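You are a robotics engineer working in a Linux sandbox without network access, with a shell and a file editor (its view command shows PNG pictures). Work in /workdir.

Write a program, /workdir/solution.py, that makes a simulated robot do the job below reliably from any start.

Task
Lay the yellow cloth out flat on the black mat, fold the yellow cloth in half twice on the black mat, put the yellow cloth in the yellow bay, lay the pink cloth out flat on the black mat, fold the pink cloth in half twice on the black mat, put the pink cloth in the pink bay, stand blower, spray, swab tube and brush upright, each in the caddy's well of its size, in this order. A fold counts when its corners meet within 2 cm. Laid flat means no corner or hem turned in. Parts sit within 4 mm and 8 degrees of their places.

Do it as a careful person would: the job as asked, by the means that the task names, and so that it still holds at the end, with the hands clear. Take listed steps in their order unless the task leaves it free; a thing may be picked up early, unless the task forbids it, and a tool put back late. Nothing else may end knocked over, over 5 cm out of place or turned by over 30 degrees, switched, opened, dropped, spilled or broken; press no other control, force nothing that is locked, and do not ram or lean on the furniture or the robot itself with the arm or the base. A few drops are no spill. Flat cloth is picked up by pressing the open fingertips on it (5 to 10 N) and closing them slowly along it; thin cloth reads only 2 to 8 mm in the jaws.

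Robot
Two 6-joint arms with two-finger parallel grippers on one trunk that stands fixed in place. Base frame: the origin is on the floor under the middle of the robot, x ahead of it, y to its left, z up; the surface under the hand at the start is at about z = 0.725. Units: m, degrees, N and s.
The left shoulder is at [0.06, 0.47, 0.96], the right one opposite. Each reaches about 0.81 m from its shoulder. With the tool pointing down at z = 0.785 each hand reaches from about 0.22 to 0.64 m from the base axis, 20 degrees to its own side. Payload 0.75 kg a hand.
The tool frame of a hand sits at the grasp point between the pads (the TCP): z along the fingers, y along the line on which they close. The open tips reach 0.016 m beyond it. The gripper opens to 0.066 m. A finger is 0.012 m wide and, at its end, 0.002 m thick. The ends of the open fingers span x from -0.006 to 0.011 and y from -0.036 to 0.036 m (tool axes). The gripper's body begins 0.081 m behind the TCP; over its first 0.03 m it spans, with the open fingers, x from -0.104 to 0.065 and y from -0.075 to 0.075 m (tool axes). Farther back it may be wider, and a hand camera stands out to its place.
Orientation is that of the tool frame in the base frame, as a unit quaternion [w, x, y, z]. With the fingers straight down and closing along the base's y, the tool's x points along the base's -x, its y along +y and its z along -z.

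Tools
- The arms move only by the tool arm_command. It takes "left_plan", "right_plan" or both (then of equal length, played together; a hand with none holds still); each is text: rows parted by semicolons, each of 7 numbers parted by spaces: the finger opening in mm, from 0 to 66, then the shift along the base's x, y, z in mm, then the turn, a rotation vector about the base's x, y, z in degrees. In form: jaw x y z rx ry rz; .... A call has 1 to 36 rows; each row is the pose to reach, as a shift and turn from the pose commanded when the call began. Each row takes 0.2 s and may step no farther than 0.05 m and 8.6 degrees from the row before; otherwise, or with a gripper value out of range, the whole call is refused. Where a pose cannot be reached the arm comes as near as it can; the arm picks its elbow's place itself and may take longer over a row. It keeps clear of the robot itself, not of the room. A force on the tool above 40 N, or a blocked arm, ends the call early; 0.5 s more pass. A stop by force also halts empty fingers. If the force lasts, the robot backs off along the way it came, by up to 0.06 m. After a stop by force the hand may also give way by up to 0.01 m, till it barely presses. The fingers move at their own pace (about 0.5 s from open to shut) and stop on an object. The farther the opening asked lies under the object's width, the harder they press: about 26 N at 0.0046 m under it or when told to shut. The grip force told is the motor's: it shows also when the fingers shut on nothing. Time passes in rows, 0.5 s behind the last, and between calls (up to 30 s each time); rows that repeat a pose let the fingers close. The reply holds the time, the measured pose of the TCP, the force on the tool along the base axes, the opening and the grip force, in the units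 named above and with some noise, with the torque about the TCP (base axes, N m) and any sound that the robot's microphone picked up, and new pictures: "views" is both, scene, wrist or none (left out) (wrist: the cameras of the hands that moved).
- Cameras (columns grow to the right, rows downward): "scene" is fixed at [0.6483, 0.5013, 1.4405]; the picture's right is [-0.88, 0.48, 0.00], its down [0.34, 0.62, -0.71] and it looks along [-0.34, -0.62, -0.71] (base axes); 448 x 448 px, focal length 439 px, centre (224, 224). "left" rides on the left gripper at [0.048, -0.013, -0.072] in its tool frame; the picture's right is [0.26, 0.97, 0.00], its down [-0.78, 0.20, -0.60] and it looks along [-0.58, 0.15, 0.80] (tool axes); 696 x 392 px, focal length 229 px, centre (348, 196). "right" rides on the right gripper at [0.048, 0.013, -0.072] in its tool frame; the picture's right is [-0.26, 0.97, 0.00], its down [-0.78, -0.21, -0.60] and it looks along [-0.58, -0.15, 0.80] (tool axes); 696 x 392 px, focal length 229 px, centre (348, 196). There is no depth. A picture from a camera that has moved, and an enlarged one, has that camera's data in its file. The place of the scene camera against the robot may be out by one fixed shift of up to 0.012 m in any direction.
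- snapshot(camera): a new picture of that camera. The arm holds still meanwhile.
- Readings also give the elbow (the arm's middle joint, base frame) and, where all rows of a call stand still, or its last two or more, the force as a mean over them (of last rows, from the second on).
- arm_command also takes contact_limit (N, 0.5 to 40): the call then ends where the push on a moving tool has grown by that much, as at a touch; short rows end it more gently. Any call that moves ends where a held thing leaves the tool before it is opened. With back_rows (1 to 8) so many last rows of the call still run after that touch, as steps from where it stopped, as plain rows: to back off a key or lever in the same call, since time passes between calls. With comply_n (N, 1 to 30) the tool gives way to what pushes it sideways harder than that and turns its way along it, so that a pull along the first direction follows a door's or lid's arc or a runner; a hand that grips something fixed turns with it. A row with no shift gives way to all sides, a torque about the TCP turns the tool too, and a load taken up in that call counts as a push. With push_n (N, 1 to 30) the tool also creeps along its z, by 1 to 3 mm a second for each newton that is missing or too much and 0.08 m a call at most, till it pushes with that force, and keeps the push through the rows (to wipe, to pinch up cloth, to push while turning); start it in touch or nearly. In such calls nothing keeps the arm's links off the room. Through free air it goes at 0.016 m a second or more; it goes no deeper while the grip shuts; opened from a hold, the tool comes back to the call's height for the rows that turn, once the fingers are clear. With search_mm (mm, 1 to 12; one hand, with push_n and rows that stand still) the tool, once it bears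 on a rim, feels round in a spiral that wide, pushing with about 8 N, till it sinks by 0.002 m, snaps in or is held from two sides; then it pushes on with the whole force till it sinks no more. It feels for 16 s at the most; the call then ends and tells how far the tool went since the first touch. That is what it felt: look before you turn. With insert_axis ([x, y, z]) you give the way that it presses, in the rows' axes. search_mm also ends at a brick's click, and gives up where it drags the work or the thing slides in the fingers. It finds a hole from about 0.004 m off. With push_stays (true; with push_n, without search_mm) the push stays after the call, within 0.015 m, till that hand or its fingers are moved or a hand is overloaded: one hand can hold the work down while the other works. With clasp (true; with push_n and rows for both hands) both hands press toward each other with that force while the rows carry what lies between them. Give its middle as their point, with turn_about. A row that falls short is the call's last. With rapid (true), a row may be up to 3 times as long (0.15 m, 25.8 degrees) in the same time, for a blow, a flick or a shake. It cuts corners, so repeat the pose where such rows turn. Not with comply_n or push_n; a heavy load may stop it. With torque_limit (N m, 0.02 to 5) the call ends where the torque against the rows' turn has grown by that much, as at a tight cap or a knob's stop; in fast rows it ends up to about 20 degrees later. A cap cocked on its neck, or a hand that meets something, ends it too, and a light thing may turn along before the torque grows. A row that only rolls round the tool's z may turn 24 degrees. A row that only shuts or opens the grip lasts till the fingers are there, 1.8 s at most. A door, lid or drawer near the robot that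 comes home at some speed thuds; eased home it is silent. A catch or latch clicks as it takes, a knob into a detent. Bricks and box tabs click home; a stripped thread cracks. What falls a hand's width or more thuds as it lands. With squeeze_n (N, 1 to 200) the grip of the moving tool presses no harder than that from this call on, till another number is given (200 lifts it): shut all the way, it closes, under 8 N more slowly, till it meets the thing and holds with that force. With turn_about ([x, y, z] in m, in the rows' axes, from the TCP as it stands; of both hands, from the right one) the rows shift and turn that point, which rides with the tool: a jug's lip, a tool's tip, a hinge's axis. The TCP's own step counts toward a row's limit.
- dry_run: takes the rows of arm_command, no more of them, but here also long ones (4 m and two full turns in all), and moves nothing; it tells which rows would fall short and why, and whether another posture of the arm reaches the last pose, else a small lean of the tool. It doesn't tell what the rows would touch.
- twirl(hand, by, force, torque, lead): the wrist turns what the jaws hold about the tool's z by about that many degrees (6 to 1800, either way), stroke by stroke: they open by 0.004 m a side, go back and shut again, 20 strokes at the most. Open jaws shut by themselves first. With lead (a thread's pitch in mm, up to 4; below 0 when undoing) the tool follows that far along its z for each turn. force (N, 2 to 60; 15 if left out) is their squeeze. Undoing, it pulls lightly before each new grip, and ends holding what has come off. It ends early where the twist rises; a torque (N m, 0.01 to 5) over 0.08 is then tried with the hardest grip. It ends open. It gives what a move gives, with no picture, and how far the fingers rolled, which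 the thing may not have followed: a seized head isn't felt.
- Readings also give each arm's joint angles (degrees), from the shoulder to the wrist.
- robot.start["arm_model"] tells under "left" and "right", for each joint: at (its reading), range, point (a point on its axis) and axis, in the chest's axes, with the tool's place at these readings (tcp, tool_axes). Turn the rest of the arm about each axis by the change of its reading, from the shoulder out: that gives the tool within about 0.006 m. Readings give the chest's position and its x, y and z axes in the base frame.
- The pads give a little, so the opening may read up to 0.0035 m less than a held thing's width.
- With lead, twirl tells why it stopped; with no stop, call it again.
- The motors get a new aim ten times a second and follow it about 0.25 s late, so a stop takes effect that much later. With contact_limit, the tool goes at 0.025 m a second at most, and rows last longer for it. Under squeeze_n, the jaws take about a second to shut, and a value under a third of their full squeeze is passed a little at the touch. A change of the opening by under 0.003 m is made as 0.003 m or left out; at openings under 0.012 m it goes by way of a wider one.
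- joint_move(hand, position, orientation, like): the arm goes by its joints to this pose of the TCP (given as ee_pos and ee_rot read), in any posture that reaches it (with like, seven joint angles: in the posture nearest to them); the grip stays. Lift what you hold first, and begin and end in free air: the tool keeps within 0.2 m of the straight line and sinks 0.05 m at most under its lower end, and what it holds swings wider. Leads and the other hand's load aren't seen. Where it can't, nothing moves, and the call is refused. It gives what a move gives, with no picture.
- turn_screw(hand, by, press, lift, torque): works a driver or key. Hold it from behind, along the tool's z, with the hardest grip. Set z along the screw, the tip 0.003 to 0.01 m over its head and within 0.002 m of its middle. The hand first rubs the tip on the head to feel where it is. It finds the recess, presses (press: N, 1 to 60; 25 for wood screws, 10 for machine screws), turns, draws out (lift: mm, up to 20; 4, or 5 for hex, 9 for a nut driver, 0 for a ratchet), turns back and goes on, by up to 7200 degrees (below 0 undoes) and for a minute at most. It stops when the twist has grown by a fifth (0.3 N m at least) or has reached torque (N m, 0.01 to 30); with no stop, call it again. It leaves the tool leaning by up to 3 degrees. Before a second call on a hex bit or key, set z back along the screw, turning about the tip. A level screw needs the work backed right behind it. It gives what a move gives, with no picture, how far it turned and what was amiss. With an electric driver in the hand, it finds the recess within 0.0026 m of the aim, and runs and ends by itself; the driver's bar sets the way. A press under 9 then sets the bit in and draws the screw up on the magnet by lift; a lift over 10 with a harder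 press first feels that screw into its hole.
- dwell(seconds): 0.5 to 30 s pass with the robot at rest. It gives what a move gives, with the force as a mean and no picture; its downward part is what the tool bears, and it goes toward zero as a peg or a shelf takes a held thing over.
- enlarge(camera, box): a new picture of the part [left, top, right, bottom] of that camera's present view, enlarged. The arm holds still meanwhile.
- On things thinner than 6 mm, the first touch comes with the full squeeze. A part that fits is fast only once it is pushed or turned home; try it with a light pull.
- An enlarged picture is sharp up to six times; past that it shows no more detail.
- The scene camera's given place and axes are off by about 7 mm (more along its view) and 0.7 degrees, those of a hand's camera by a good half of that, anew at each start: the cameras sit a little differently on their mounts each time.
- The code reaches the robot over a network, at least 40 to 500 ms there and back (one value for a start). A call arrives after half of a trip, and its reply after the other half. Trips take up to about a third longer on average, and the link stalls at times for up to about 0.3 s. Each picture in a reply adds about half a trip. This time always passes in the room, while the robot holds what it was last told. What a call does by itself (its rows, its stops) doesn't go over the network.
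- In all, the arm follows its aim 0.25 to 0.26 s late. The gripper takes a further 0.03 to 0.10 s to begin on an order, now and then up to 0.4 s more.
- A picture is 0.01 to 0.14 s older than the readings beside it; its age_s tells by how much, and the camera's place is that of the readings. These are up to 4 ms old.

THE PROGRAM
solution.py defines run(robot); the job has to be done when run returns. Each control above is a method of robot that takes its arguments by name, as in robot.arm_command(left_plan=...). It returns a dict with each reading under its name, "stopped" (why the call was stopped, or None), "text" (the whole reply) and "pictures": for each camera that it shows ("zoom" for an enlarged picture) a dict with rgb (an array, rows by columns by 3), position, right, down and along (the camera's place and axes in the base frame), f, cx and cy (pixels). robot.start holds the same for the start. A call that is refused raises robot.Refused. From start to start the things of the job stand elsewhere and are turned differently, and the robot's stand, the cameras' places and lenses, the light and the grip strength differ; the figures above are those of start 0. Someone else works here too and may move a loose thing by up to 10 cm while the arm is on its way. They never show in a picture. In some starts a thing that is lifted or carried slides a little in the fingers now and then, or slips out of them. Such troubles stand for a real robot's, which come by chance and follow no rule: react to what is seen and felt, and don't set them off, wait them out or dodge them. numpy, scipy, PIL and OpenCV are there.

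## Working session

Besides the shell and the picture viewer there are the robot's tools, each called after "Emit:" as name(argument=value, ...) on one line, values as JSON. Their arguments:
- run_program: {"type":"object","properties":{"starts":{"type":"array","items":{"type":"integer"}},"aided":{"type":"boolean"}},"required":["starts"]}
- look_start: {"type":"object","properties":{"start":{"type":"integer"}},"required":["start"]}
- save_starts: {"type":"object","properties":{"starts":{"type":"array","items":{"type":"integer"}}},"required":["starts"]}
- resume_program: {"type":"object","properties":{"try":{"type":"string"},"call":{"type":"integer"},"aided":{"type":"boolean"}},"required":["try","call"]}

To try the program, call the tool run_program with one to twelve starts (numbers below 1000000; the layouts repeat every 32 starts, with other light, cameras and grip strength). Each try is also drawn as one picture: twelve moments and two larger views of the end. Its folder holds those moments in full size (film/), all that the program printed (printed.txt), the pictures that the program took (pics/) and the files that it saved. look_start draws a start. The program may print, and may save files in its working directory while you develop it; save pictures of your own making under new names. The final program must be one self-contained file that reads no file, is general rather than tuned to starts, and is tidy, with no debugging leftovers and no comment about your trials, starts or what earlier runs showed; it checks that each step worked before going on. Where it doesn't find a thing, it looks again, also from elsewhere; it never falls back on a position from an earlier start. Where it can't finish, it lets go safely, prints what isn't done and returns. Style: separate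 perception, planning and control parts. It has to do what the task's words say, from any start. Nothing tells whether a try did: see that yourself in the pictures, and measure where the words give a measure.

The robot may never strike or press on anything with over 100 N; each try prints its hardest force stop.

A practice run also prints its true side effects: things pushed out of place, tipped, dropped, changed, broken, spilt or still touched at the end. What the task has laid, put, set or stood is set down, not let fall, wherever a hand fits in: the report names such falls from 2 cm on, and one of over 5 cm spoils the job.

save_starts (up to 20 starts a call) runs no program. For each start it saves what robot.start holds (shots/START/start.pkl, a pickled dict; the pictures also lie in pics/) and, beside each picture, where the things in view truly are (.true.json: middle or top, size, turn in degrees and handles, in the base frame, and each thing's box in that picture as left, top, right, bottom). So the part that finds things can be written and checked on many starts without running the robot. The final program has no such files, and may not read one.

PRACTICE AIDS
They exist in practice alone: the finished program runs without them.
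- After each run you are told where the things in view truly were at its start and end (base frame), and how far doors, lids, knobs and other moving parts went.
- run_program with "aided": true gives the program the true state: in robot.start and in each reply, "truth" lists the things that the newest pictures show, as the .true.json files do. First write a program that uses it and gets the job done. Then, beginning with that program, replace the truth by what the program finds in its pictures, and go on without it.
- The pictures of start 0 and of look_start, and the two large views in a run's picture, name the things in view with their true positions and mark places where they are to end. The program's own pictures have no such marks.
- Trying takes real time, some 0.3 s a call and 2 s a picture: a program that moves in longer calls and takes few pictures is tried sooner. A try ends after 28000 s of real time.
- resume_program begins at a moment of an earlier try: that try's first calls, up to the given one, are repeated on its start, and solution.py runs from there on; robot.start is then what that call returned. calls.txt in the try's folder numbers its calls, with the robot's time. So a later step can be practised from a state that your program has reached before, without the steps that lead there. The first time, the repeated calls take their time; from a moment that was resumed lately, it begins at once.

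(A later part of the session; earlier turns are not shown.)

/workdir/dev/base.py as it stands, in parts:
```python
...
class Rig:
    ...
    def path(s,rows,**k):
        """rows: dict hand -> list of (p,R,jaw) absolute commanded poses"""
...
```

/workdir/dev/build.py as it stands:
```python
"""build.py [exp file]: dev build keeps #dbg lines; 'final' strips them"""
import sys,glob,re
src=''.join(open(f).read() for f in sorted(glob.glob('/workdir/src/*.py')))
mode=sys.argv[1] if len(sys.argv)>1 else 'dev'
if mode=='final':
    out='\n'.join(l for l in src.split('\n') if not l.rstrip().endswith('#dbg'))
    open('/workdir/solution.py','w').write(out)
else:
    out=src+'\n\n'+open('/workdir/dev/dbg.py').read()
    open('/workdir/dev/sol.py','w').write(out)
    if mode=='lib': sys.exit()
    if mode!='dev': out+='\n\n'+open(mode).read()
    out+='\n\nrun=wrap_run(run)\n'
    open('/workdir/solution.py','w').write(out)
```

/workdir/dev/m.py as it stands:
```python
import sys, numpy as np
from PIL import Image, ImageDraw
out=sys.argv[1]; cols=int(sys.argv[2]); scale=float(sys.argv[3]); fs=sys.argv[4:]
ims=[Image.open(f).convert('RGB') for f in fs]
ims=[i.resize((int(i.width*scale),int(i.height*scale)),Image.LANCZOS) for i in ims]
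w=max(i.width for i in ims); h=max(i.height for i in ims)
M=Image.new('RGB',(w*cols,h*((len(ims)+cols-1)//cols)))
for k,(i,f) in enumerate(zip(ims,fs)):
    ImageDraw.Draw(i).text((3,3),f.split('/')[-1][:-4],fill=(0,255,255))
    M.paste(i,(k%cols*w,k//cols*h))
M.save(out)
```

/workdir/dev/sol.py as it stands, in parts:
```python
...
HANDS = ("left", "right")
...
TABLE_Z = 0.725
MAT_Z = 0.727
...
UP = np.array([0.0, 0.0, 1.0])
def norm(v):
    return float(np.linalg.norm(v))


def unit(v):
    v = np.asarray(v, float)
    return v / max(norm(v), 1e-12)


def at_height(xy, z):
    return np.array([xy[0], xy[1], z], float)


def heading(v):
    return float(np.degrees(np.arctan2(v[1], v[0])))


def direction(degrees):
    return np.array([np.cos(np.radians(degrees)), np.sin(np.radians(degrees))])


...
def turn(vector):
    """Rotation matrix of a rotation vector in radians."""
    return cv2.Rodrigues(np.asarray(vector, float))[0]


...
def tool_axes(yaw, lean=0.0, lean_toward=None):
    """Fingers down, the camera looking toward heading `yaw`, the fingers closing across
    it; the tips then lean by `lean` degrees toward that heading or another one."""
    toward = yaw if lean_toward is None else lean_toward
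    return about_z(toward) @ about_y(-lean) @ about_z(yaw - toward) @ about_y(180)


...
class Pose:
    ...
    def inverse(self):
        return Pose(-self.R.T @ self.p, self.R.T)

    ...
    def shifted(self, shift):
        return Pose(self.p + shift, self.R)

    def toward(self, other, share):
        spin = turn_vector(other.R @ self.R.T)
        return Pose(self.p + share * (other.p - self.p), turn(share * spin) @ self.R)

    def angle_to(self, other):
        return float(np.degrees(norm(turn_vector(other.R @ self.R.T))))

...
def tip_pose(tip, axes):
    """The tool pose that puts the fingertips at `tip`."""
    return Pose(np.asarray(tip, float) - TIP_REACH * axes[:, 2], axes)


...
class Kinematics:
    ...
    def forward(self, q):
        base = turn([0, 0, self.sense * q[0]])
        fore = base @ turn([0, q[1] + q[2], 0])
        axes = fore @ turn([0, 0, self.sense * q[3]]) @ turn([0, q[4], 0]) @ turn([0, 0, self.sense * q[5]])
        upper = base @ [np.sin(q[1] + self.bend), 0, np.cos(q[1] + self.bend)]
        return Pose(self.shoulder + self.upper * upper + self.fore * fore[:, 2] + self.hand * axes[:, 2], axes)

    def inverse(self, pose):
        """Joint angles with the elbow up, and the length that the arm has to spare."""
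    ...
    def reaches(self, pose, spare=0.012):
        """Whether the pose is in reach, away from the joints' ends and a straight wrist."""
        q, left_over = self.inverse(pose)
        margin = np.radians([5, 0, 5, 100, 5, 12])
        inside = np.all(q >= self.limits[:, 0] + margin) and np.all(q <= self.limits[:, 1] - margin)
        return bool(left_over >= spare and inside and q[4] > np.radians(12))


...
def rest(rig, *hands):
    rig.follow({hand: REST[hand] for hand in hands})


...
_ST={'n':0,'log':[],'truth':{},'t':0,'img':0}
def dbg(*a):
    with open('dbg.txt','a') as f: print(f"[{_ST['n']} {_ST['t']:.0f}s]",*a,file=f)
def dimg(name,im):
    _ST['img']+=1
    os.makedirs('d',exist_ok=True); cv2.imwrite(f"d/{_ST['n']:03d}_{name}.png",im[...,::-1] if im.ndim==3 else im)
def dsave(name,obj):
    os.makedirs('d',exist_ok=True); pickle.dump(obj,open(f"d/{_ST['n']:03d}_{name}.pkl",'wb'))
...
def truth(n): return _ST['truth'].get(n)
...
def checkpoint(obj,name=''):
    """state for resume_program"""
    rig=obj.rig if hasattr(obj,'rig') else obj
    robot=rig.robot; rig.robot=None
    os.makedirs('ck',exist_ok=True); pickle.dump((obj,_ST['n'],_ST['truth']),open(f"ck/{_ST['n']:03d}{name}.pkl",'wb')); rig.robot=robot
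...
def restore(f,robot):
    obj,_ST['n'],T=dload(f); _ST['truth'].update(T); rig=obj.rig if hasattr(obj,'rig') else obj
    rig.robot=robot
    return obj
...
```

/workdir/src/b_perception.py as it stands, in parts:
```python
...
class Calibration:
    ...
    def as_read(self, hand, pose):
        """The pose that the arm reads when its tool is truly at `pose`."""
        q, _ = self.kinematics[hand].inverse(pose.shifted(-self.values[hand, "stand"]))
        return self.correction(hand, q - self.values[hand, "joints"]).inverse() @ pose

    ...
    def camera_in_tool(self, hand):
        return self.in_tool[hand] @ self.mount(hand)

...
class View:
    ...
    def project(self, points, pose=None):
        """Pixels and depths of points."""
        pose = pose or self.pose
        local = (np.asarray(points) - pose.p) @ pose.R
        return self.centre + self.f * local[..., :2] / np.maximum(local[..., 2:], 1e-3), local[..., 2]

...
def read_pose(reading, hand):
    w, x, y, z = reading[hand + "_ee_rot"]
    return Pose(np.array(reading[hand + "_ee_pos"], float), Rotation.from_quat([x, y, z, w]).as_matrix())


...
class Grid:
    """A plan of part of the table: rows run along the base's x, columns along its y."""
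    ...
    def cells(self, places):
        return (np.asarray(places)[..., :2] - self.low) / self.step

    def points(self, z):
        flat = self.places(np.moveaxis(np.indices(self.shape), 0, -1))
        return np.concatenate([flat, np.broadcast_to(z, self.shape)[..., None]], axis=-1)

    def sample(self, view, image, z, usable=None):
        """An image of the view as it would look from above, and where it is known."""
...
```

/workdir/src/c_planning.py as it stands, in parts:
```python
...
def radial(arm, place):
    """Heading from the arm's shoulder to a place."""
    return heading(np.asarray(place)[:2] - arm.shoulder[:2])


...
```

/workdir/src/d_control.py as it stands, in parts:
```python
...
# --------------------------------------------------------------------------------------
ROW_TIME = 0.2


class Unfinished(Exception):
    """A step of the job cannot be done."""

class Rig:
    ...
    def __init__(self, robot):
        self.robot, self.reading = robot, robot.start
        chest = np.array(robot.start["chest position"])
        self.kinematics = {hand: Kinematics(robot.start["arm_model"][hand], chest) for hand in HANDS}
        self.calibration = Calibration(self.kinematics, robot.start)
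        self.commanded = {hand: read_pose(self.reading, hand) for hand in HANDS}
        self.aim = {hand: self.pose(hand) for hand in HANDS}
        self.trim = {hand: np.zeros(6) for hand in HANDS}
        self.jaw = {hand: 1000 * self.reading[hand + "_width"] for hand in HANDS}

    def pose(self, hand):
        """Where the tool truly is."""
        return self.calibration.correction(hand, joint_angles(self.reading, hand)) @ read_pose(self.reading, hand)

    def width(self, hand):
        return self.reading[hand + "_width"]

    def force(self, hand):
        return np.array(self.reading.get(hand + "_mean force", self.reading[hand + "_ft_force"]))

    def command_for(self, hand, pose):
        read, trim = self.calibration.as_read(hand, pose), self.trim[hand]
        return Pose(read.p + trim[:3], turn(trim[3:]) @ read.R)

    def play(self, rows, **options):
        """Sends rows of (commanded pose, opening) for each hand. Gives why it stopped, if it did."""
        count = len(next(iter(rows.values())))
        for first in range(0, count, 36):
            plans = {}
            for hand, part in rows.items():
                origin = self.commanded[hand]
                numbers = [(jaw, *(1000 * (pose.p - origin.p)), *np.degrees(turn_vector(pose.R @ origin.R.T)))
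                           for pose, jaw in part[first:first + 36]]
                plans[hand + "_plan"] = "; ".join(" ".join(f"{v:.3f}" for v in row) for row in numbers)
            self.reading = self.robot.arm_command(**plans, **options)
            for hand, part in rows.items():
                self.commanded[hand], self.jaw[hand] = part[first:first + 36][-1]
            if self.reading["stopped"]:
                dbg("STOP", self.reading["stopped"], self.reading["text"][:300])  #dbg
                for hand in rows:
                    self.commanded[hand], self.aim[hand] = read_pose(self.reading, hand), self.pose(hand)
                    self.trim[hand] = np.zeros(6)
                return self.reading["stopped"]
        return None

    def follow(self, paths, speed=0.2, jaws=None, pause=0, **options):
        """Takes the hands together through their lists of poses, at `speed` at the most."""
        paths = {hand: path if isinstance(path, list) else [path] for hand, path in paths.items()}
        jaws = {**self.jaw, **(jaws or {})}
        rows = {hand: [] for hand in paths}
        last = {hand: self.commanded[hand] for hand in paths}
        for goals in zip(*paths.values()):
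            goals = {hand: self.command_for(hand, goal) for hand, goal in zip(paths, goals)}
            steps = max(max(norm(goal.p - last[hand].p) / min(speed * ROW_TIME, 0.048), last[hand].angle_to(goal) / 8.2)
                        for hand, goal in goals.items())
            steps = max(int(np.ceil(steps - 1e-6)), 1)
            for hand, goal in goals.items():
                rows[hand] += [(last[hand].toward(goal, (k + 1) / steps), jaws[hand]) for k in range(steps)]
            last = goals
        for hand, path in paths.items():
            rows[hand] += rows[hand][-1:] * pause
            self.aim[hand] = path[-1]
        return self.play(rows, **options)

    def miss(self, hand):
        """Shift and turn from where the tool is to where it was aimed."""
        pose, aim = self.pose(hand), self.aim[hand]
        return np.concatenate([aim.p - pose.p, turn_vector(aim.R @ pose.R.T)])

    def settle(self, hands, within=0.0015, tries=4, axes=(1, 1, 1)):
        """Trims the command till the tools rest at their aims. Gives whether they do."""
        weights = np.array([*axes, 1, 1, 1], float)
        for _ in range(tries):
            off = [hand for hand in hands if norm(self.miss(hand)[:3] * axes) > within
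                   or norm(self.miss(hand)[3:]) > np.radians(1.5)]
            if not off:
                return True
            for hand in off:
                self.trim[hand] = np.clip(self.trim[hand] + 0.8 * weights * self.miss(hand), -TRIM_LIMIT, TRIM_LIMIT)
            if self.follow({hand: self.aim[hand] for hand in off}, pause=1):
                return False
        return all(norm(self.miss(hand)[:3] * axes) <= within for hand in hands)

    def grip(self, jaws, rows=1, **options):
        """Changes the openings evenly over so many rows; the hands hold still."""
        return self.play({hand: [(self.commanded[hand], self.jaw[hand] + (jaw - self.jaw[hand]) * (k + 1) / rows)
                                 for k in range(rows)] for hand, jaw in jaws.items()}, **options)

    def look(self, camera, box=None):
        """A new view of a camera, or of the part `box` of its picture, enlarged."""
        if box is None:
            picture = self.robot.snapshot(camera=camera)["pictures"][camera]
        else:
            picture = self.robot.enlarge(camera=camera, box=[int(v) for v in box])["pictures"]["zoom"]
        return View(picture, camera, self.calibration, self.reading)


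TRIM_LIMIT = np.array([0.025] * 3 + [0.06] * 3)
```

```bash
cd /workdir; cat runs/005_start0/dbg.txt; ls runs/005_start0/ck
```

```text
[3 4s] mat 0.12846827507019043 [ 0.425 -0.085  0.   ]
[3 4s] caddy 0.18977592885494232 [ 0.46 -0.36  0.  ]
[41 64s] left 819 [array([-0. , -0. ,  0.5, -0.2, -1.5, -1.5]), array([ 1.6, -4. , -4.1,  4.7, -0. ,  1.7]), array([ 0.1, -0.7,  0.1]), array([ 452.8, -100.9,    2.6]), array([ 483. , -370.2,    1.1])]
[41 64s] right 906 [array([ 1.1,  0.4, -0.4, -2.7, -0.7,  1.3]), array([ 0.7,  1.8,  8.7, -8.3, -7.2, -4.7]), array([-0.1,  0.7,  0.7]), array([ 452.8, -100.9,    2.6]), array([ 483. , -370.2,    1.1])]
[42 72s] [  7.5314   3.8875   1.6031  -3.1772 -11.2892   8.8715]
[43 73s] True [ 0.1332  1.2469  0.3188 -1.7235  3.9779  1.0547] [ 6.0251  3.11    1.2825 -2.5418 -9.0314  7.0972]
[44 74s] right 790 [ 452.1 -199.6  791.7] [-1.28 -0.57  0.54] [-0.3  0.6 -0.1]
[45 76s] right 780 [ 453.1 -198.6  781.5] [-1.1  -0.62  1.04] [-0.3  0.5 -0.3]
[46 77s] right 770 [ 452.6 -199.6  771. ] [-0.7  -0.39  0.97] [-0.1  0.3 -0.4]
[47 78s] right 760 [ 452.7 -199.6  761.8] [-1.82 -0.94  0.78] [ 0.   0.2 -0.5]
[48 80s] right 762 [ 452.4 -199.9  761.8] [-1.74 -1.26  0.58] [ 0.2  0.2 -0.5]
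[49 82s] right 764 [ 451.5 -200.4  761.6] [-0.98 -0.61  0.  ] [ 0.4 -0.1 -0.5]
[50 83s] right 766 [ 451.  -200.6  761.8] [-1.09 -0.74 -0.33] [ 0.4 -0.2 -0.5]
[51 84s] right 768 [ 450.8 -201.1  762.3] [-1.05 -0.99 -0.63] [ 0.6 -0.4 -0.5]
[52 86s] right 772 [ 449.3 -201.8  762.6] [ 0.3  -0.28 -1.57] [ 0.7 -0.7 -0.5]
[53 87s] right 776 [ 448.8 -201.4  764.5] [ 0.62  0.6  -1.19] [ 0.7 -0.9 -0.4]
[54 89s] right 780 [ 449.1 -201.3  769.6] [ 0.33  0.18 -1.54] [ 0.7 -0.9 -0.4]
[55 90s] right 770 [ 452.6 -198.7  769.9] [-0.78 -0.5   0.24] [-0.   0.1 -0.4]
[56 92s] right 760 [ 455.  -197.   766.3] [0.22 0.02 1.15] [-0.5  0.7 -0.5]
[57 93s] right 750 [ 455.3 -196.7  756. ] [0.89 0.3  0.6 ] [-0.5  0.8 -0.5]
[58 95s] right 740 [ 454.6 -197.5  744.5] [-0.32 -0.66  0.7 ] [-0.4  0.7 -0.7]
[59 96s] right 735 [ 454.1 -198.   738.8] [-0.7  -0.43  0.86] [-0.3  0.5 -0.7]
[60 98s] right 730 [ 453.5 -198.6  732.9] [-1.39 -0.54  0.86] [-0.1  0.3 -0.7]
[61 99s] right 727 [ 453.5 -198.5  730.2] [-1.15 -0.77  0.81] [-0.1  0.3 -0.6]
[62 100s] right 724 [ 453.5 -198.4  727. ] [-0.95 -0.43  1.16] [-0.1  0.4 -0.6]
[63 102s] right 721 [ 453.7 -198.4  726.5] [-1.64 -1.31  5.93] [-0.2  0.4 -0.6]
[64 103s] right 718 [ 453.8 -198.5  726.4] [-3.4  -2.67  9.99] [-0.1  0.4 -0.6]
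[65 105s] right 715 [ 453.9 -198.4  726.4] [-5.55 -5.07 14.94] [-0.2  0.5 -0.6]
[66 106s] right 712 [ 453.9 -198.4  726.3] [-7.63 -6.16 19.21] [-0.2  0.5 -0.6]
[67 108s] right 709 [ 454.  -198.4  726.3] [-10.34  -8.37  25.07] [-0.2  0.5 -0.6]
[68 109s] right 706 [ 454.1 -198.4  726.2] [-12.67  -9.32  28.57] [-0.2  0.5 -0.6]
[69 110s] right 712 [ 454.  -198.4  726.2] [-12.07  -8.78  25.95] [-0.2  0.5 -0.6]
[70 112s] right 718 [ 453.9 -198.4  726.3] [-7.8  -5.25 18.46] [-0.1  0.4 -0.6]
[71 113s] right 724 [ 453.8 -198.5  726.4] [-2.86 -1.51  8.76] [-0.1  0.4 -0.6]
[72 115s] right 730 [ 453.7 -198.6  726.5] [1.54 1.38 1.14] [-0.1  0.4 -0.5]
[73 116s] right 736 [ 451.1 -200.3  728.5] [ 2.21  1.83 -1.79] [ 0.3 -0.2 -0.3]
[74 118s] right 745 [ 450.9 -200.3  736.4] [ 2.1   1.31 -1.54] [ 0.3 -0.4 -0.1]
[75 119s] right 760 [ 451.1 -200.4  751.2] [ 2.42  1.37 -1.58] [ 0.3 -0.3 -0.2]
[77 125s] [ -3.1951  -6.0057  -3.6861   4.5055 -26.1068 -16.335 ]
[81 130s] False [0.4546 0.2647 1.8465 0.1119 3.2867 0.21  ] [ -1.222   -4.5943  -1.924    4.8546 -24.3616   1.6001]
[82 132s] left 790 [359.9  -1.7 795.2] [ 0.61 -1.21  1.14] [0.6 0.4 0. ]
[83 133s] left 780 [359.6  -1.8 785.2] [ 0.62 -0.68  0.83] [0.7 0.5 0. ]
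[84 134s] left 770 [359.8  -2.1 773.5] [ 0.42 -0.35  0.62] [0.7 0.5 0. ]
[85 136s] left 760 [359.5  -2.1 764.8] [ 0.52 -0.78  0.81] [0.6 0.4 0. ]
[86 137s] left 762 [359.3  -2.  764.4] [ 0.67 -0.71  0.49] [0.6 0.4 0. ]
[87 139s] left 764 [358.2  -0.4 762.6] [ 1.18 -1.74 -0.02] [0.3 0.3 0. ]
[88 140s] left 766 [357.6   0.3 762.5] [ 0.87 -1.47  0.04] [0.1 0.1 0. ]
[89 142s] left 768 [356.7   1.3 762.6] [ 0.79 -0.92 -0.05] [-0.2 -0.1  0. ]
[90 143s] left 772 [355.7   3.  762.7] [-0.64  1.35 -0.98] [-0.7 -0.4  0. ]
[91 145s] left 776 [354.9   4.7 763.1] [-0.04 -0.04 -1.34] [-1.1 -0.7  0. ]
[92 146s] left 780 [354.3   5.2 764.4] [ 0.09 -0.38 -1.51] [-1.2 -0.7  0. ]
[93 148s] left 770 [356.7   1.4 764.7] [ 0.63 -0.93 -0.36] [-0.3 -0.2  0. ]
[94 149s] left 760 [357.7  -0.4 761.2] [-1.24  2.1   0.59] [0.2 0.1 0. ]
[95 150s] left 750 [357.9  -0.9 750.9] [-0.9   1.64  0.81] [0.3 0.2 0. ]
[96 152s] left 740 [358.5  -2.2 742.2] [0.25 0.53 0.42] [0.5 0.4 0. ]
[97 153s] left 735 [358.2  -2.  737.8] [ 0.65 -0.43  0.84] [0.7 0.5 0. ]
[98 155s] left 730 [356.9  -0.4 731.2] [-1.07  1.64  0.75] [0.3 0.2 0. ]
[99 156s] left 727 [357.3  -1.3 729.6] [0.05 0.59 1.06] [0.5 0.3 0. ]
[100 158s] left 724 [356.9  -1.  728.2] [-0.89  2.29  4.6 ] [0.3 0.3 0. ]
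[101 159s] left 721 [356.9  -1.1 728.1] [-2.89  5.41  7.69] [0.3 0.3 0. ]
[102 161s] left 718 [356.9  -1.1 728.1] [-3.43  6.19 10.65] [0.3 0.3 0. ]
[103 162s] left 715 [356.9  -1.3 728.1] [-4.68  8.06 14.29] [0.5 0.3 0. ]
[104 163s] left 712 [357.   -1.3 728.1] [-5.52  9.34 18.2 ] [0.5 0.3 0. ]
[105 165s] left 709 [356.9  -1.4 728. ] [-5.54 10.25 20.87] [0.5 0.3 0. ]
[106 166s] left 706 [357.   -1.4 728. ] [-7.27 13.28 24.18] [0.5 0.3 0. ]
[107 168s] left 712 [357.   -1.4 728. ] [-6.91 11.79 21.45] [0.5 0.3 0. ]
[108 169s] left 718 [357.   -1.2 728.1] [-4.2   6.83 15.01] [0.3 0.3 0. ]
[109 171s] left 724 [357.   -1.  728.1] [-0.91  1.36  8.91] [0.3 0.3 0. ]
[110 172s] left 730 [357.   -0.9 728.2] [ 1.16 -1.33  1.97] [0.3 0.3 0. ]
[111 174s] left 736 [355.5   1.9 728.1] [ 1.92 -2.88 -1.05] [-0.3 -0.2  0. ]
[112 175s] left 745 [354.2   3.6 731.9] [ 1.9  -3.06 -1.68] [-0.9 -0.5  0. ]
[113 176s] left 760 [353.7   5.  745.5] [ 0.81 -0.58 -1.57] [-1.2 -0.9 -0.1]
[114 180s] real time 178 cpu 10
041cal.pkl
```

```bash
cd /workdir; python3 - <<'E'
s=open('src/d_control.py').read()
a=s.index('    def command_for'); b=s.index('    def play')
s=s[:a]+'''    def joints_for(self, hand, pose):
        return self.kinematics[hand].inverse(self.calibration.as_read(hand, pose))[0]

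    def command_for(self, hand, pose):
        """The command that leads the pose by what the joints' friction will hold back."""
        arm, read = self.kinematics[hand], self.calibration.as_read(hand, pose)
        q = arm.inverse(read)[0]
        ahead = arm.forward(q + JOINT_LAG * self.leaning[hand]) @ arm.forward(q).inverse() @ read
        return Pose(ahead.p + self.trim[hand][:3], turn(self.trim[hand][3:]) @ ahead.R)

    def lean_into(self, hand, before, after):
        """Notes which way each joint last moves on the way between two poses."""
        share = max(0.0, 1 - 0.015 / max(norm(after.p - before.p), 0.002 * before.angle_to(after), 1e-6))
        change = self.joints_for(hand, after) - self.joints_for(hand, before.toward(after, share))
        self.leaning[hand] = np.clip(self.leaning[hand] + change / np.radians(0.2), -1, 1)

'''+s[b:]
s=s.replace('''        self.jaw = {hand: 1000''','''        self.leaning = {hand: np.zeros(6) for hand in HANDS}
        self.jaw = {hand: 1000''')
s=s.replace('''            goals = {hand: self.command_for(hand, goal) for hand, goal in zip(paths, goals)}
''','''            for hand, goal in zip(paths, goals):
                self.lean_into(hand, self.aim[hand], goal)
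                self.aim[hand] = goal
            goals = {hand: self.command_for(hand, self.aim[hand]) for hand in paths}
''')
s=s.replace('''        for hand, path in paths.items():
            rows[hand] += rows[hand][-1:] * pause
            self.aim[hand] = path[-1]
''','''        for hand in paths:
            rows[hand] += rows[hand][-1:] * pause
''')
s=s.replace('''                self.trim[hand] = np.clip(self.trim[hand] + 0.8 * weights * self.miss(hand), -TRIM_LIMIT, TRIM_LIMIT)
''','''                miss = weights * self.miss(hand)
                self.lean_into(hand, self.aim[hand].shifted(-miss[:3]), self.aim[hand])
                self.trim[hand] = np.clip(self.trim[hand] + 0.6 * miss, -TRIM_LIMIT, TRIM_LIMIT)
''')
s=s.replace("ROW_TIME = 0.2\n","ROW_TIME = 0.2\nJOINT_LAG = np.radians([0.12, 0.6, 0.3, 0.0, 0.0, 0.0])\nTRIM_LIMIT = np.array([0.025] * 3 + [0.06] * 3)\nSTIFFNESS = 1400.0\n")
s=s.replace("\n\nTRIM_LIMIT = np.array([0.025] * 3 + [0.06] * 3)\n","",1) if s.count("TRIM_LIMIT = ")>1 and False else s
s=s[:s.rindex("\n\nTRIM_LIMIT = ")]
s=s.replace('''    def look(self''','''    def press(self, hands, force, deepest=0.012):
        """Lowers the hands, which are just over the surface, till each bears on it with `force`."""
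        sunk = {hand: 0.0 for hand in hands}
        for _ in range(5):
            steps = {hand: np.clip((force - self.force(hand)[2]) / STIFFNESS, -0.004, deepest - sunk[hand]) for hand in hands}
            steps = {hand: step for hand, step in steps.items() if abs(step) > 0.001}
            if not steps:
                break
            for hand, step in steps.items():
                sunk[hand] += step
                self.aim[hand] = self.aim[hand].shifted(-step * UP)
            self.play({hand: [(self.commanded[hand].shifted(-step * UP), self.jaw[hand])] * 3 for hand, step in steps.items()})

    def look(self''')
open('src/d_control.py','w').write(s)
E
cat > dev/xlib.py <<'E'
def pinch(rig,grips,opening=30,force=7,rows=8,z=MAT_Z):
    """grips: hand -> (xy, axes)"""
    hs=list(grips)
    rig.follow({h:[tip_pose(at_height(xy,z+0.07),ax),tip_pose(at_height(xy,z+0.012),ax)] for h,(xy,ax) in grips.items()},jaws={h:opening for h in hs},pause=1)
    dbg('above',{h:np.round(rig.miss(h)[:3]*1000,1) for h in hs})
    rig.settle(hs,0.003,2)
    dbg('settled',{h:np.round(rig.miss(h)[:3]*1000,1) for h in hs})
    rig.follow({h:tip_pose(at_height(xy,z-0.002),ax) for h,(xy,ax) in grips.items()},speed=0.05,pause=2)
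    rig.press(hs,force)
    dbg('pressed',{h:(np.round(rig.pose(h).tip*1000,1),rig.force(h)) for h in hs})
    rig.grip({h:0 for h in hs},rows=rows)
    dbg('shut',{h:(np.round(rig.pose(h).tip*1000,1),rig.force(h),rig.width(h),rig.reading[h+'_grip_force']) for h in hs})
def cl(name='yellow'):
    t=truth(name+' cloth'); dbg(name,t['own_corners'],t['lies_open'],t['top_z']); return np.array(t['own_corners'])
def shot(rig,name,c=(0.45,0.0,0.8),half=110):
    v=rig.__dict__.get('_sv') or rig.look('scene'); rig._sv=v
    u=v.project(np.array(c))[0]; u=np.clip(u,half,448-half)
    z=rig.look('scene',[u[0]-half,u[1]-half,u[0]+half,u[1]+half]); dimg(name,z.rgb); return z
E
cat > dev/x2.py <<'E'
exec(open('/workdir/dev/xlib.py').read())
def run(robot):
    rig=restore('/workdir/runs/005_start0/ck/041cal.pkl',robot); rig.leaning={h:np.zeros(6) for h in HANDS}
    P=Pose(np.array([0.45,0.15,0.98]),tool_axes(-40,0))
    rig.follow({'left':P},pause=1); v=rig.look('left')
    g=Grid(np.array([0.28,0.0]),np.array([0.65,0.4]),0.001); im,k=g.sample(v,v.rgb,0.73); dimg('ortho',im)
    c=cl()
    xy=c[3,:2]+0.018*unit([0.25,-1])
    pinch(rig,{'left':(xy,tool_axes(-70))},z=TABLE_Z); shot(rig,'pinched',(0.45,0.15,0.75),80)
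    rig.follow({'left':tip_pose(at_height(xy,0.8),tool_axes(-70))},speed=0.1); shot(rig,'lift',(0.45,0.15,0.75),80); dbg(rig.width('left')); cl()
    rig.follow({'left':[tip_pose([0.46,0.15,1.0],tool_axes(-60)),tip_pose([0.42,0.05,1.13],tool_axes(-50,10))]},speed=0.15,pause=5); dbg(rig.width('left'),rig.pose('left').tip)
    dimg('left',rig.look('left').rgb); dimg('scene',rig.look('scene').rgb); cl()
    rig.follow({'right':Pose(np.array([0.36,-0.30,0.97]),tool_axes(70,40))},pause=2); dimg('right',rig.look('right').rgb); cl()
    checkpoint(rig,'hang')
E
python3 dev/build.py dev/x2.py
```

```text
(no output)
```

Emit:
resume_program(try="005_start0", call=41, aided=true)

```text
start 0: the program ran to its end; ended at 94 s after 17 calls; force stops 0; side effects: kit cloth pink is still touched; picture: runs/006_start0/film.png
truly, at the start (base frame, m): yellow cloth middle [0.483, 0.14, 0.74], its own corners [[0.381, 0.099, 0.726], [0.451, 0.147, 0.726], [0.557, 0.076, 0.727], [0.478, 0.23, 0.727]], 29% lying open; black mat top [0.45, -0.1, 0.727], turned -90.0 degrees; yellow bay top [0.396, -0.37, 0.729], turned -90.0 degrees; pink cloth middle [0.42, 0.263, 0.741], its own corners [[0.429, 0.337, 0.726], [0.504, 0.282, 0.726], [0.403, 0.32, 0.729], [0.329, 0.294, 0.726]], 27% lying open; pink bay top [0.564, -0.37, 0.729], turned -90.0 degrees; air blower middle [0.353, -0.566, 0.777], turned 75.0 degrees; screen spray middle [0.422, -0.59, 0.777], turned 162.0 degrees; swab tube middle [0.586, -0.548, 0.764], turned 168.0 degrees; dusting brush middle [0.493, -0.572, 0.769], turned -78.0 degrees; cleaning caddy middle [0.48, -0.396, 0.739], turned -90.0 degrees
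truly, at the end (base frame, m): yellow cloth middle [0.485, 0.139, 0.74], its own corners [[0.38, 0.095, 0.727], [0.451, 0.147, 0.727], [0.558, 0.076, 0.727], [0.494, 0.234, 0.727]], 30% lying open; black mat top [0.45, -0.1, 0.727], turned -90.0 degrees; yellow bay top [0.396, -0.37, 0.729], turned -90.0 degrees; pink cloth middle [0.437, 0.124, 0.954], its own corners [[0.45, 0.168, 0.872], [0.483, 0.126, 1.02], [0.48, 0.071, 0.896], [0.376, 0.138, 0.812]], 15% lying open; pink bay top [0.564, -0.37, 0.729], turned -90.0 degrees; air blower middle [0.353, -0.566, 0.777], turned 75.0 degrees; screen spray middle [0.422, -0.59, 0.777], turned 162.0 degrees; swab tube middle [0.586, -0.548, 0.764], turned 168.0 degrees; dusting brush middle [0.493, -0.572, 0.769], turned -78.0 degrees; cleaning caddy middle [0.48, -0.396, 0.739], turned -90.0 degrees
```

```bash
cd /workdir; R=runs/006_start0; cat $R/dbg.txt; python3 dev/m.py view/a.png 3 0.8 $R/d/*.png
```

```text
[43 66s] yellow [[0.381, 0.099, 0.726], [0.451, 0.147, 0.726], [0.557, 0.076, 0.727], [0.478, 0.23, 0.727]] 0.29 0.776
[44 69s] above {'left': array([ 4.9, -4.4, -0.4])}
[46 71s] settled {'left': array([ 2.7, -1.2,  2. ])}
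[48 74s] pressed {'left': (array([482.1, 211.8, 726.2]), array([-3.61,  2.75,  5.7 ]))}
[49 83s] shut {'left': (array([485. , 208.1, 726.1]), array([-1.67,  1.25,  4.54]), 0.0021, 15.5)}
[53 86s] 0.0019
[53 86s] yellow [[0.38, 0.097, 0.726], [0.451, 0.147, 0.727], [0.558, 0.076, 0.727], [0.491, 0.231, 0.727]] 0.29 0.775
[54 89s] 0.0021 [0.4514 0.1046 1.0581]
[56 89s] yellow [[0.38, 0.095, 0.727], [0.451, 0.147, 0.727], [0.558, 0.076, 0.727], [0.494, 0.234, 0.727]] 0.3 0.775
[58 93s] yellow [[0.38, 0.095, 0.727], [0.451, 0.147, 0.727], [0.558, 0.076, 0.727], [0.494, 0.234, 0.727]] 0.3 0.775
[58 93s] real time 74 cpu 1
```

View /workdir/view/a.png

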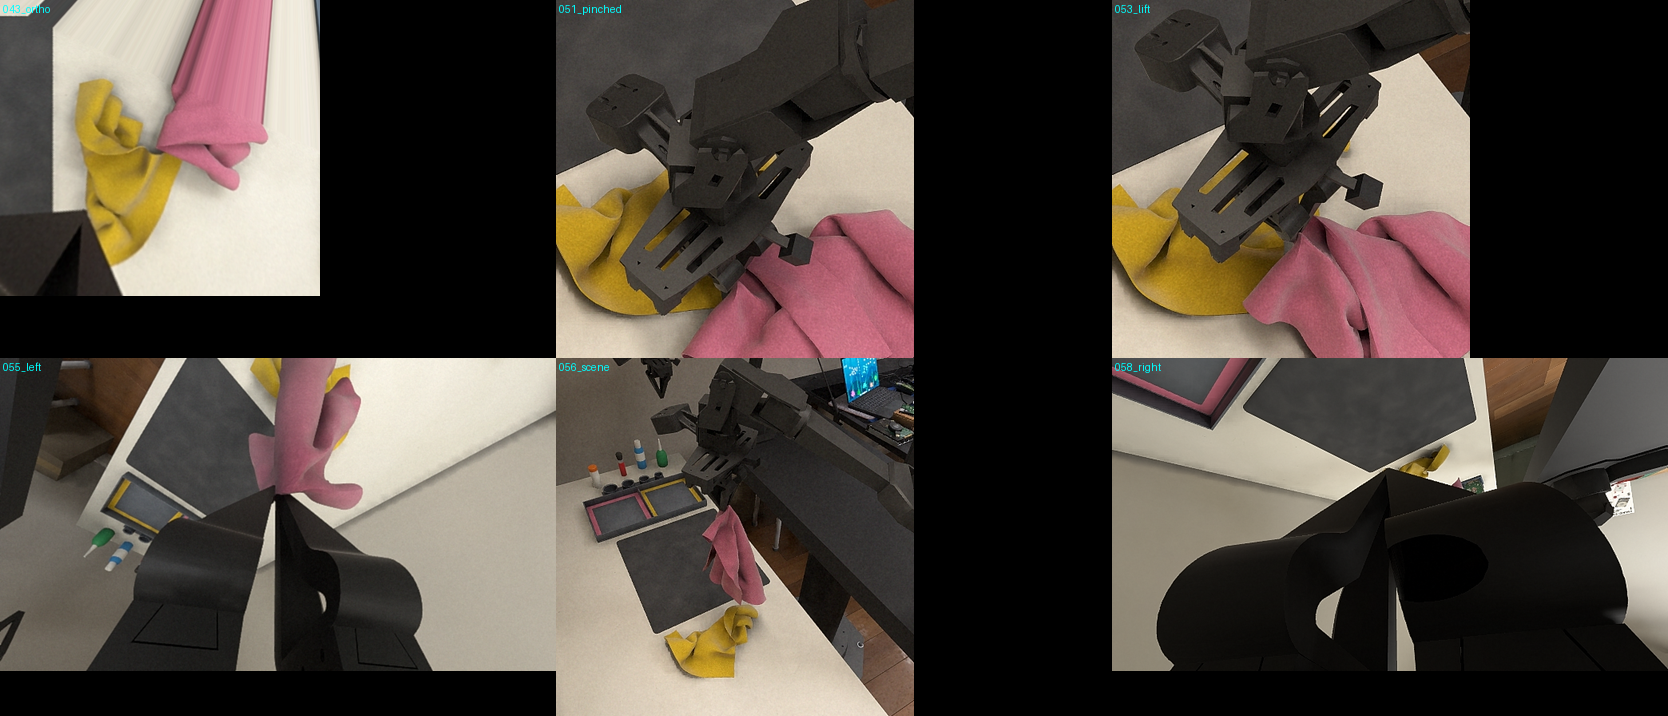

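```bash
cd /workdir; cat >> src/c_planning.py <<'E'


def viewing_pose(arm, camera_in_tool, target, offset, height=0.40):
    """A pose that shows `target` between the open fingers, from a camera `height` over it
    and `offset` beside it; it comes lower and nearer to the shoulder where it must."""
    sight = unit([-0.33, 0.0, 0.94])
    target, inward = at_height(target, MAT_Z), -direction(radial(arm, target))
    for back in np.arange(0.0, 0.4, 0.01):
        eye = at_height(target[:2] + offset + back * inward, MAT_Z + height - 0.3 * back)
        ahead = unit(target - eye)
        across = unit(np.cross(ahead, at_height(direction(radial(arm, eye)), 0.0)))
        base = np.stack([np.cross(-across, ahead), -across, ahead], axis=1)
        axes = base @ np.stack([np.cross([0, 1, 0], sight), [0, 1, 0], sight])
        pose = Pose(eye - axes @ camera_in_tool.p, axes)
        if arm.reaches(pose):
            return pose
    return None
E
cat >> dev/xlib.py <<'E'
def survey(rig,centre,half=0.2,name='s',hands=HANDS):
    offs={'left':np.array([-0.03,0.15]),'right':np.array([-0.03,-0.12])}
    P={h:viewing_pose(rig.kinematics[h],rig.calibration.camera_in_tool(h),centre,offs[h]) for h in hands}
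    rig.follow({h:[Pose(at_height(rig.aim[h].p,max(rig.aim[h].p[2],0.85)),rig.aim[h].R),P[h]] for h in hands},jaws={h:66 for h in hands},pause=2)
    g=Grid(np.array(centre)-half,np.array(centre)+half,0.001); ims=[];V=[]
    for h in hands:
        v=rig.look(h); u=v.project(g.points(MAT_Z)[::20,::20])[0].reshape(-1,2); lo=np.clip(u.min(0),0,[696,392]); hi=np.clip(u.max(0),0,[696,392])
        z=rig.look(h,[*lo,*hi]); im,k=g.sample(z,z.rgb,MAT_Z+0.002); im[~k]//=3; ims.append(im); V.append((v,z))
    im=np.hstack(ims).copy()
    for n in('yellow','pink'):
        t=truth(n+' cloth')
        if t:
            for i,c in enumerate(t['own_corners']):
                u=g.cells(c)[::-1].astype(int); cv2.circle(im,tuple(map(int,u)),3,(0,255,0),1); cv2.putText(im,str(i),tuple(map(int,u+4)),0,0.4,(0,255,255),1)
    dimg(name,im); dsave(name,(V,dict(_ST['truth']))); return V
def reach_axes(arm,tip,yaw=None):
    out=radial(arm,tip); yaw=out if yaw is None else yaw
    for lean in range(0,80,3):
        ax=tool_axes(yaw,lean,out)
        if arm.inverse(tip_pose(tip,ax))[1]>0.015: return ax
    dbg('unreachable',tip); return tool_axes(yaw,50,out)
def tp(rig,h,tip,yaw=None): return tip_pose(np.array(tip),reach_axes(rig.kinematics[h],np.array(tip),yaw))
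E
python3 - <<'E'
s=open('/workdir/dev/xlib.py').read()
s=s.replace("rig.grip({h:0 for h in hs},rows=rows)","rig.grip({h:0 for h in hs},squeeze_n=100)")
open('/workdir/dev/xlib.py','w').write(s)
E
cat > dev/x3.py <<'E'
exec(open('/workdir/dev/xlib.py').read())
def run(robot):
    rig=restore('/workdir/runs/006_start0/ck/058hang.pkl',robot)
    rig.commanded['left']=read_pose(rig.reading,'left'); rig.aim['left']=rig.pose('left')
    rest(rig,'right')
    rig.follow({'left':[tp(rig,'left',[0.45,-0.13,1.0],-55),tp(rig,'left',[0.45,-0.12,0.95],-55),tp(rig,'left',[0.42,-0.02,0.84],-55),tp(rig,'left',[0.38,0.08,0.745],-55)]},speed=0.15)
    rig.grip({'left':30}); 
    survey(rig,(0.45,-0.05)); c=cl('pink'); checkpoint(rig)
    i=c[:,1].argmin(); m=np.array(truth('pink cloth')['centre']); inw=unit((m-c[i])[:2]); xy=c[i,:2]+0.015*inw
    rest(rig,'left')
    yaw=heading(inw); dbg(i,xy,yaw)
    pinch(rig,{'right':(xy,tool_axes(yaw))}); dimg('r',rig.look('right').rgb)
    rig.follow({'right':tip_pose(at_height(xy,0.8),tool_axes(yaw))},speed=0.1);  dimg('r',rig.look('right').rgb)
    rig.follow({'right':[tp(rig,'right',[0.45,-0.1,0.95],45),tp(rig,'right',[0.45,-0.05,1.12],45)]},speed=0.15,pause=5); dimg('r',rig.look('right').rgb); shot(rig,'hang',(0.45,-0.05,0.95),130); cl('pink'); dbg(rig.pose('right').tip,rig.width('right'))
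    checkpoint(rig)
    rig.follow({'right':[tp(rig,'right',[0.5,0.03,1.08],45),tp(rig,'right',[0.5,0.0,1.03],45),tp(rig,'right',[0.42,-0.14,0.85],45),tp(rig,'right',[0.35,-0.23,0.745],45)]},speed=0.15)
    rig.grip({'right':30}); 
    survey(rig,(0.45,-0.1)); c=cl('pink'); checkpoint(rig)
E
python3 dev/build.py dev/x3.py
```

```text
(no output)
```

Emit:
resume_program(try="006_start0", call=58, aided=true)

```text
start 0: the program ran to its end; ended at 147 s after 28 calls; force stops 0; side effects: none; picture: runs/007_start0/film.png
truly, at the start (base frame, m): yellow cloth middle [0.483, 0.14, 0.74], its own corners [[0.381, 0.099, 0.726], [0.451, 0.147, 0.726], [0.557, 0.076, 0.727], [0.478, 0.23, 0.727]], 29% lying open; black mat top [0.45, -0.1, 0.727], turned -90.0 degrees; yellow bay top [0.396, -0.37, 0.729], turned -90.0 degrees; pink cloth middle [0.42, 0.263, 0.741], its own corners [[0.429, 0.337, 0.726], [0.504, 0.282, 0.726], [0.403, 0.32, 0.729], [0.329, 0.294, 0.726]], 27% lying open; pink bay top [0.564, -0.37, 0.729], turned -90.0 degrees; air blower middle [0.353, -0.566, 0.777], turned 75.0 degrees; screen spray middle [0.422, -0.59, 0.777], turned 162.0 degrees; swab tube middle [0.586, -0.548, 0.764], turned 168.0 degrees; dusting brush middle [0.493, -0.572, 0.769], turned -78.0 degrees; cleaning caddy middle [0.48, -0.396, 0.739], turned -90.0 degrees
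truly, at the end (base frame, m): yellow cloth middle [0.485, 0.14, 0.74], its own corners [[0.37, 0.112, 0.734], [0.451, 0.147, 0.726], [0.558, 0.076, 0.727], [0.494, 0.234, 0.727]], 29% lying open; black mat top [0.45, -0.1, 0.727], turned -90.0 degrees; yellow bay top [0.396, -0.37, 0.729], turned -90.0 degrees; pink cloth middle [0.391, -0.002, 0.738], its own corners [[0.408, -0.024, 0.728], [0.405, 0.097, 0.733], [0.455, -0.042, 0.752], [0.449, -0.12, 0.728]], 35% lying open; pink bay top [0.564, -0.37, 0.729], turned -90.0 degrees; air blower middle [0.353, -0.566, 0.777], turned 75.0 degrees; screen spray middle [0.422, -0.59, 0.777], turned 162.0 degrees; swab tube middle [0.586, -0.548, 0.764], turned 168.0 degrees; dusting brush middle [0.493, -0.572, 0.769], turned -78.0 degrees; cleaning caddy middle [0.48, -0.396, 0.739], turned -90.0 degrees
```

```bash
cd /workdir; R=runs/007_start0; cat $R/dbg.txt; python3 dev/m.py view/a.png 2 0.9 $R/d/*.png
```

```text
[66 107s] pink [[0.408, -0.024, 0.728], [0.405, 0.097, 0.733], [0.452, -0.041, 0.751], [0.448, -0.113, 0.728]] 0.35 0.76
[67 112s] 3 [ 0.4412 -0.0997] 117.1702657743228
[68 115s] above {'right': array([1., 4., 3.])}
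[70 117s] settled {'right': array([ 0.1, -0.8,  1. ])}
[72 121s] pressed {'right': (array([442.6, -98.2, 727.8]), array([-1.43, -2.32,  7.36]))}
[73 127s] shut {'right': (array([442.9, -97.5, 727.7]), array([-2.12, -2.96,  7.71]), 0.0011, 2.0)}
[75 129s] STOP stopped in row 4 (right hand): the held thing left the tool; the commanded pose is now the measured one time: 128.8
left_ee_pos: [0.3248, 0.3234, 1.0262]
left_ee_rot: [0.012, 0.207, 0.978, 0.008]
left_ft_force: [0.5, -1.1, 0.7]
left_ft_torque: [-0.01, 0.01, -0.03]
left_width: 0.0659
left_grip_force: 0.0
left_joint angles: [29.8, -10.9, 0.0, 108.5, -1.4, 81.4, 6.1]
left_elbow: [0.062, 0.469, 1.2662]
ri
[79 134s] pink [[0.408, -0.024, 0.728], [0.405, 0.097, 0.733], [0.455, -0.042, 0.752], [0.449, -0.12, 0.728]] 0.35 0.761
[79 134s] [ 0.4563 -0.0455  1.1126] 0.0002
[86 145s] pink [[0.408, -0.024, 0.728], [0.405, 0.097, 0.733], [0.455, -0.042, 0.752], [0.449, -0.12, 0.728]] 0.35 0.761
[86 145s] real time 96 cpu 1
```

View /workdir/view/a.png

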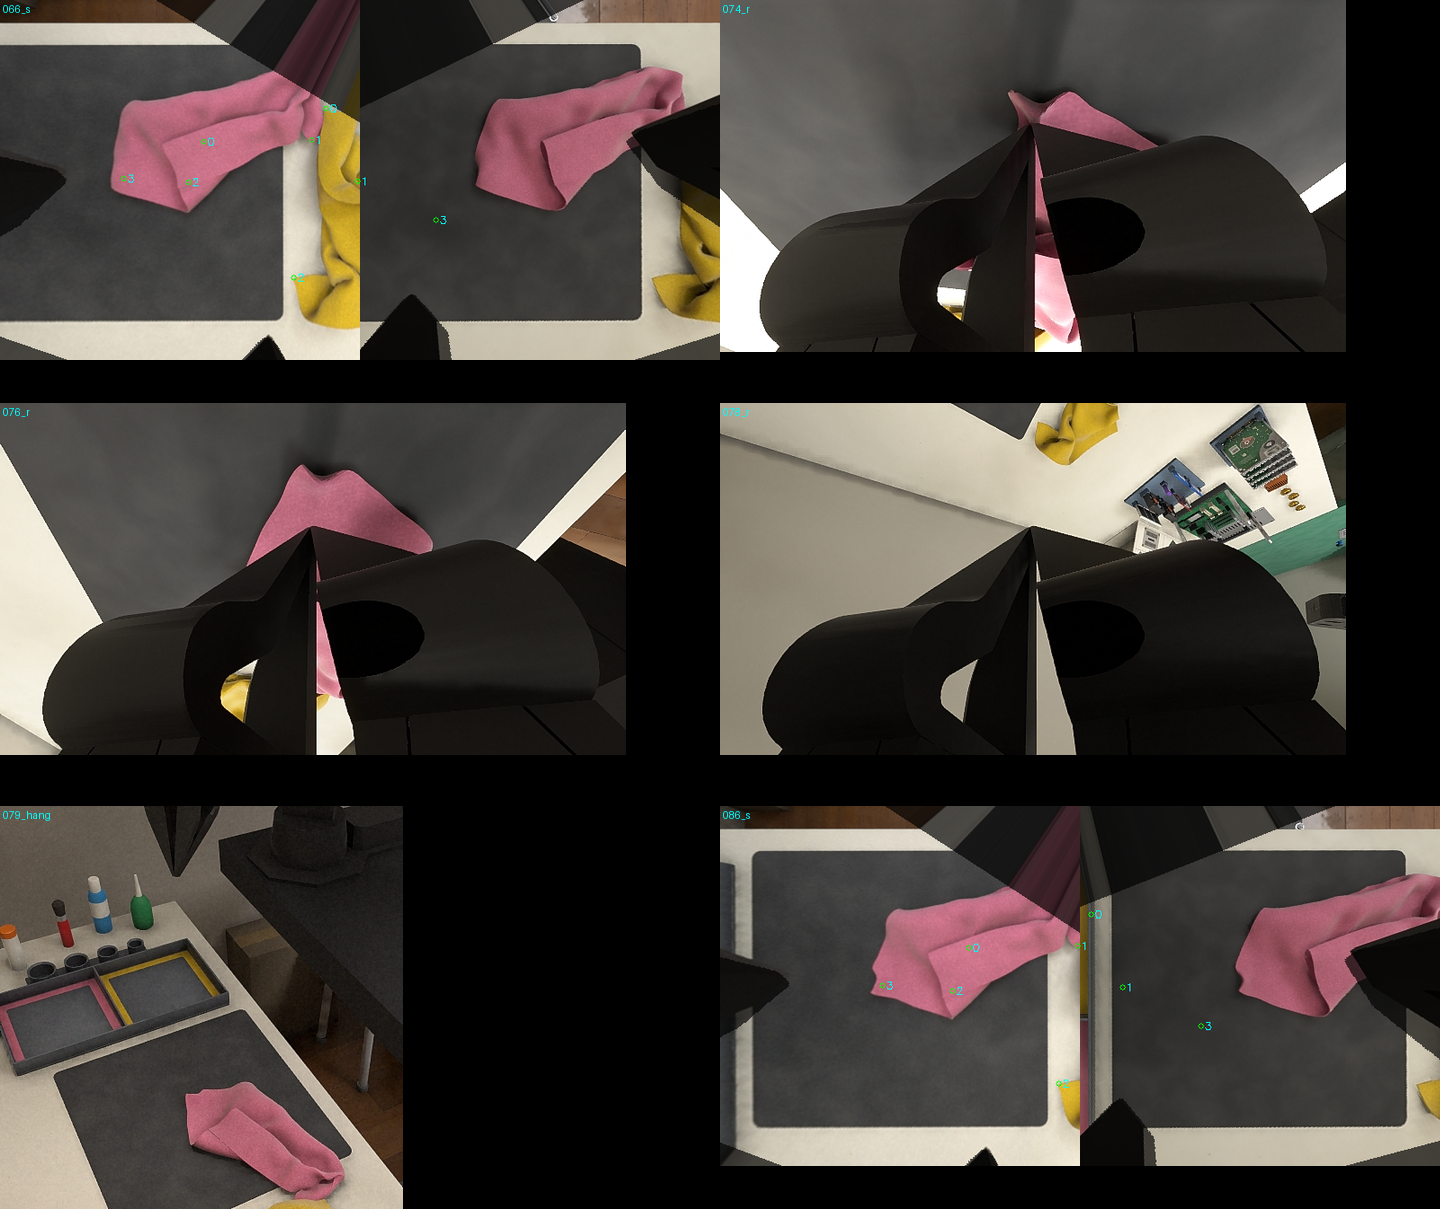

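```bash
cd /workdir; cat > dev/x4.py <<'E'
exec(open('/workdir/dev/xlib.py').read())
def zoomtip(rig,h,name):
    z=rig.look(h,[238,50,458,200]); dimg(name,z.rgb)
def run(robot):
    rig=restore('/workdir/runs/007_start0/ck/066.pkl',robot); h='right'
    rest(rig,'left')
    xy=np.array([0.435,-0.098]); ax=tool_axes(117-90)
    for name,op,seq,kw in (('a',30,[0],{}),('b',30,[24,18,12,0],{}),('c',45,[36,28,20,12,0],{}),('d',30,[0,0,0],{'push_n':7})):
        rig.follow({h:[tip_pose(at_height(xy,0.79),ax),tip_pose(at_height(xy,0.739),ax)]},jaws={h:op},pause=1)
        rig.settle([h],0.003,2)
        rig.follow({h:tip_pose(at_height(xy,0.725),ax)},speed=0.05,pause=2); rig.press([h],7)
        dbg(name,'pressed',rig.pose(h).tip,rig.force(h)); zoomtip(rig,h,name+'0')
        rig.play({h:[(rig.commanded[h],j) for j in seq]},**kw)
        dbg(name,'shut',rig.pose(h).tip,rig.force(h),rig.width(h),rig.reading[h+'_grip_force']); zoomtip(rig,h,name+'1')
        rig.follow({h:tip_pose(at_height(xy,0.775),ax)},speed=0.06)
        dbg(name,'lift',rig.pose(h).tip,rig.force(h),rig.width(h),rig.reading[h+'_grip_force']); zoomtip(rig,h,name+'2')
        rig.follow({h:tip_pose(at_height(xy,0.735),ax)},speed=0.06); rig.grip({h:30})
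        rig.follow({h:tip_pose(at_height(xy,0.79),ax)},speed=0.1); zoomtip(rig,h,name+'3'); cl('pink')
E
python3 dev/build.py dev/x4.py
```

```text
(no output)
```

Emit:
resume_program(try="007_start0", call=66, aided=true)

```text
start 0: the program ran to its end; ended at 204 s after 56 calls; force stops 0; side effects: none; picture: runs/008_start0/film.png
truly, at the start (base frame, m): yellow cloth middle [0.483, 0.14, 0.74], its own corners [[0.381, 0.099, 0.726], [0.451, 0.147, 0.726], [0.557, 0.076, 0.727], [0.478, 0.23, 0.727]], 29% lying open; black mat top [0.45, -0.1, 0.727], turned -90.0 degrees; yellow bay top [0.396, -0.37, 0.729], turned -90.0 degrees; pink cloth middle [0.42, 0.263, 0.741], its own corners [[0.429, 0.337, 0.726], [0.504, 0.282, 0.726], [0.403, 0.32, 0.729], [0.329, 0.294, 0.726]], 27% lying open; pink bay top [0.564, -0.37, 0.729], turned -90.0 degrees; air blower middle [0.353, -0.566, 0.777], turned 75.0 degrees; screen spray middle [0.422, -0.59, 0.777], turned 162.0 degrees; swab tube middle [0.586, -0.548, 0.764], turned 168.0 degrees; dusting brush middle [0.493, -0.572, 0.769], turned -78.0 degrees; cleaning caddy middle [0.48, -0.396, 0.739], turned -90.0 degrees
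truly, at the end (base frame, m): yellow cloth middle [0.485, 0.14, 0.74], its own corners [[0.369, 0.104, 0.735], [0.451, 0.147, 0.726], [0.558, 0.076, 0.727], [0.494, 0.234, 0.727]], 30% lying open; black mat top [0.45, -0.1, 0.727], turned -90.0 degrees; yellow bay top [0.396, -0.37, 0.729], turned -90.0 degrees; pink cloth middle [0.396, -0.015, 0.738], its own corners [[0.403, -0.027, 0.728], [0.405, 0.096, 0.731], [0.489, -0.039, 0.75], [0.414, -0.104, 0.736]], 38% lying open; pink bay top [0.564, -0.37, 0.729], turned -90.0 degrees; air blower middle [0.353, -0.566, 0.777], turned 75.0 degrees; screen spray middle [0.422, -0.59, 0.777], turned 162.0 degrees; swab tube middle [0.586, -0.548, 0.764], turned 168.0 degrees; dusting brush middle [0.493, -0.572, 0.769], turned -78.0 degrees; cleaning caddy middle [0.48, -0.396, 0.739], turned -90.0 degrees
```

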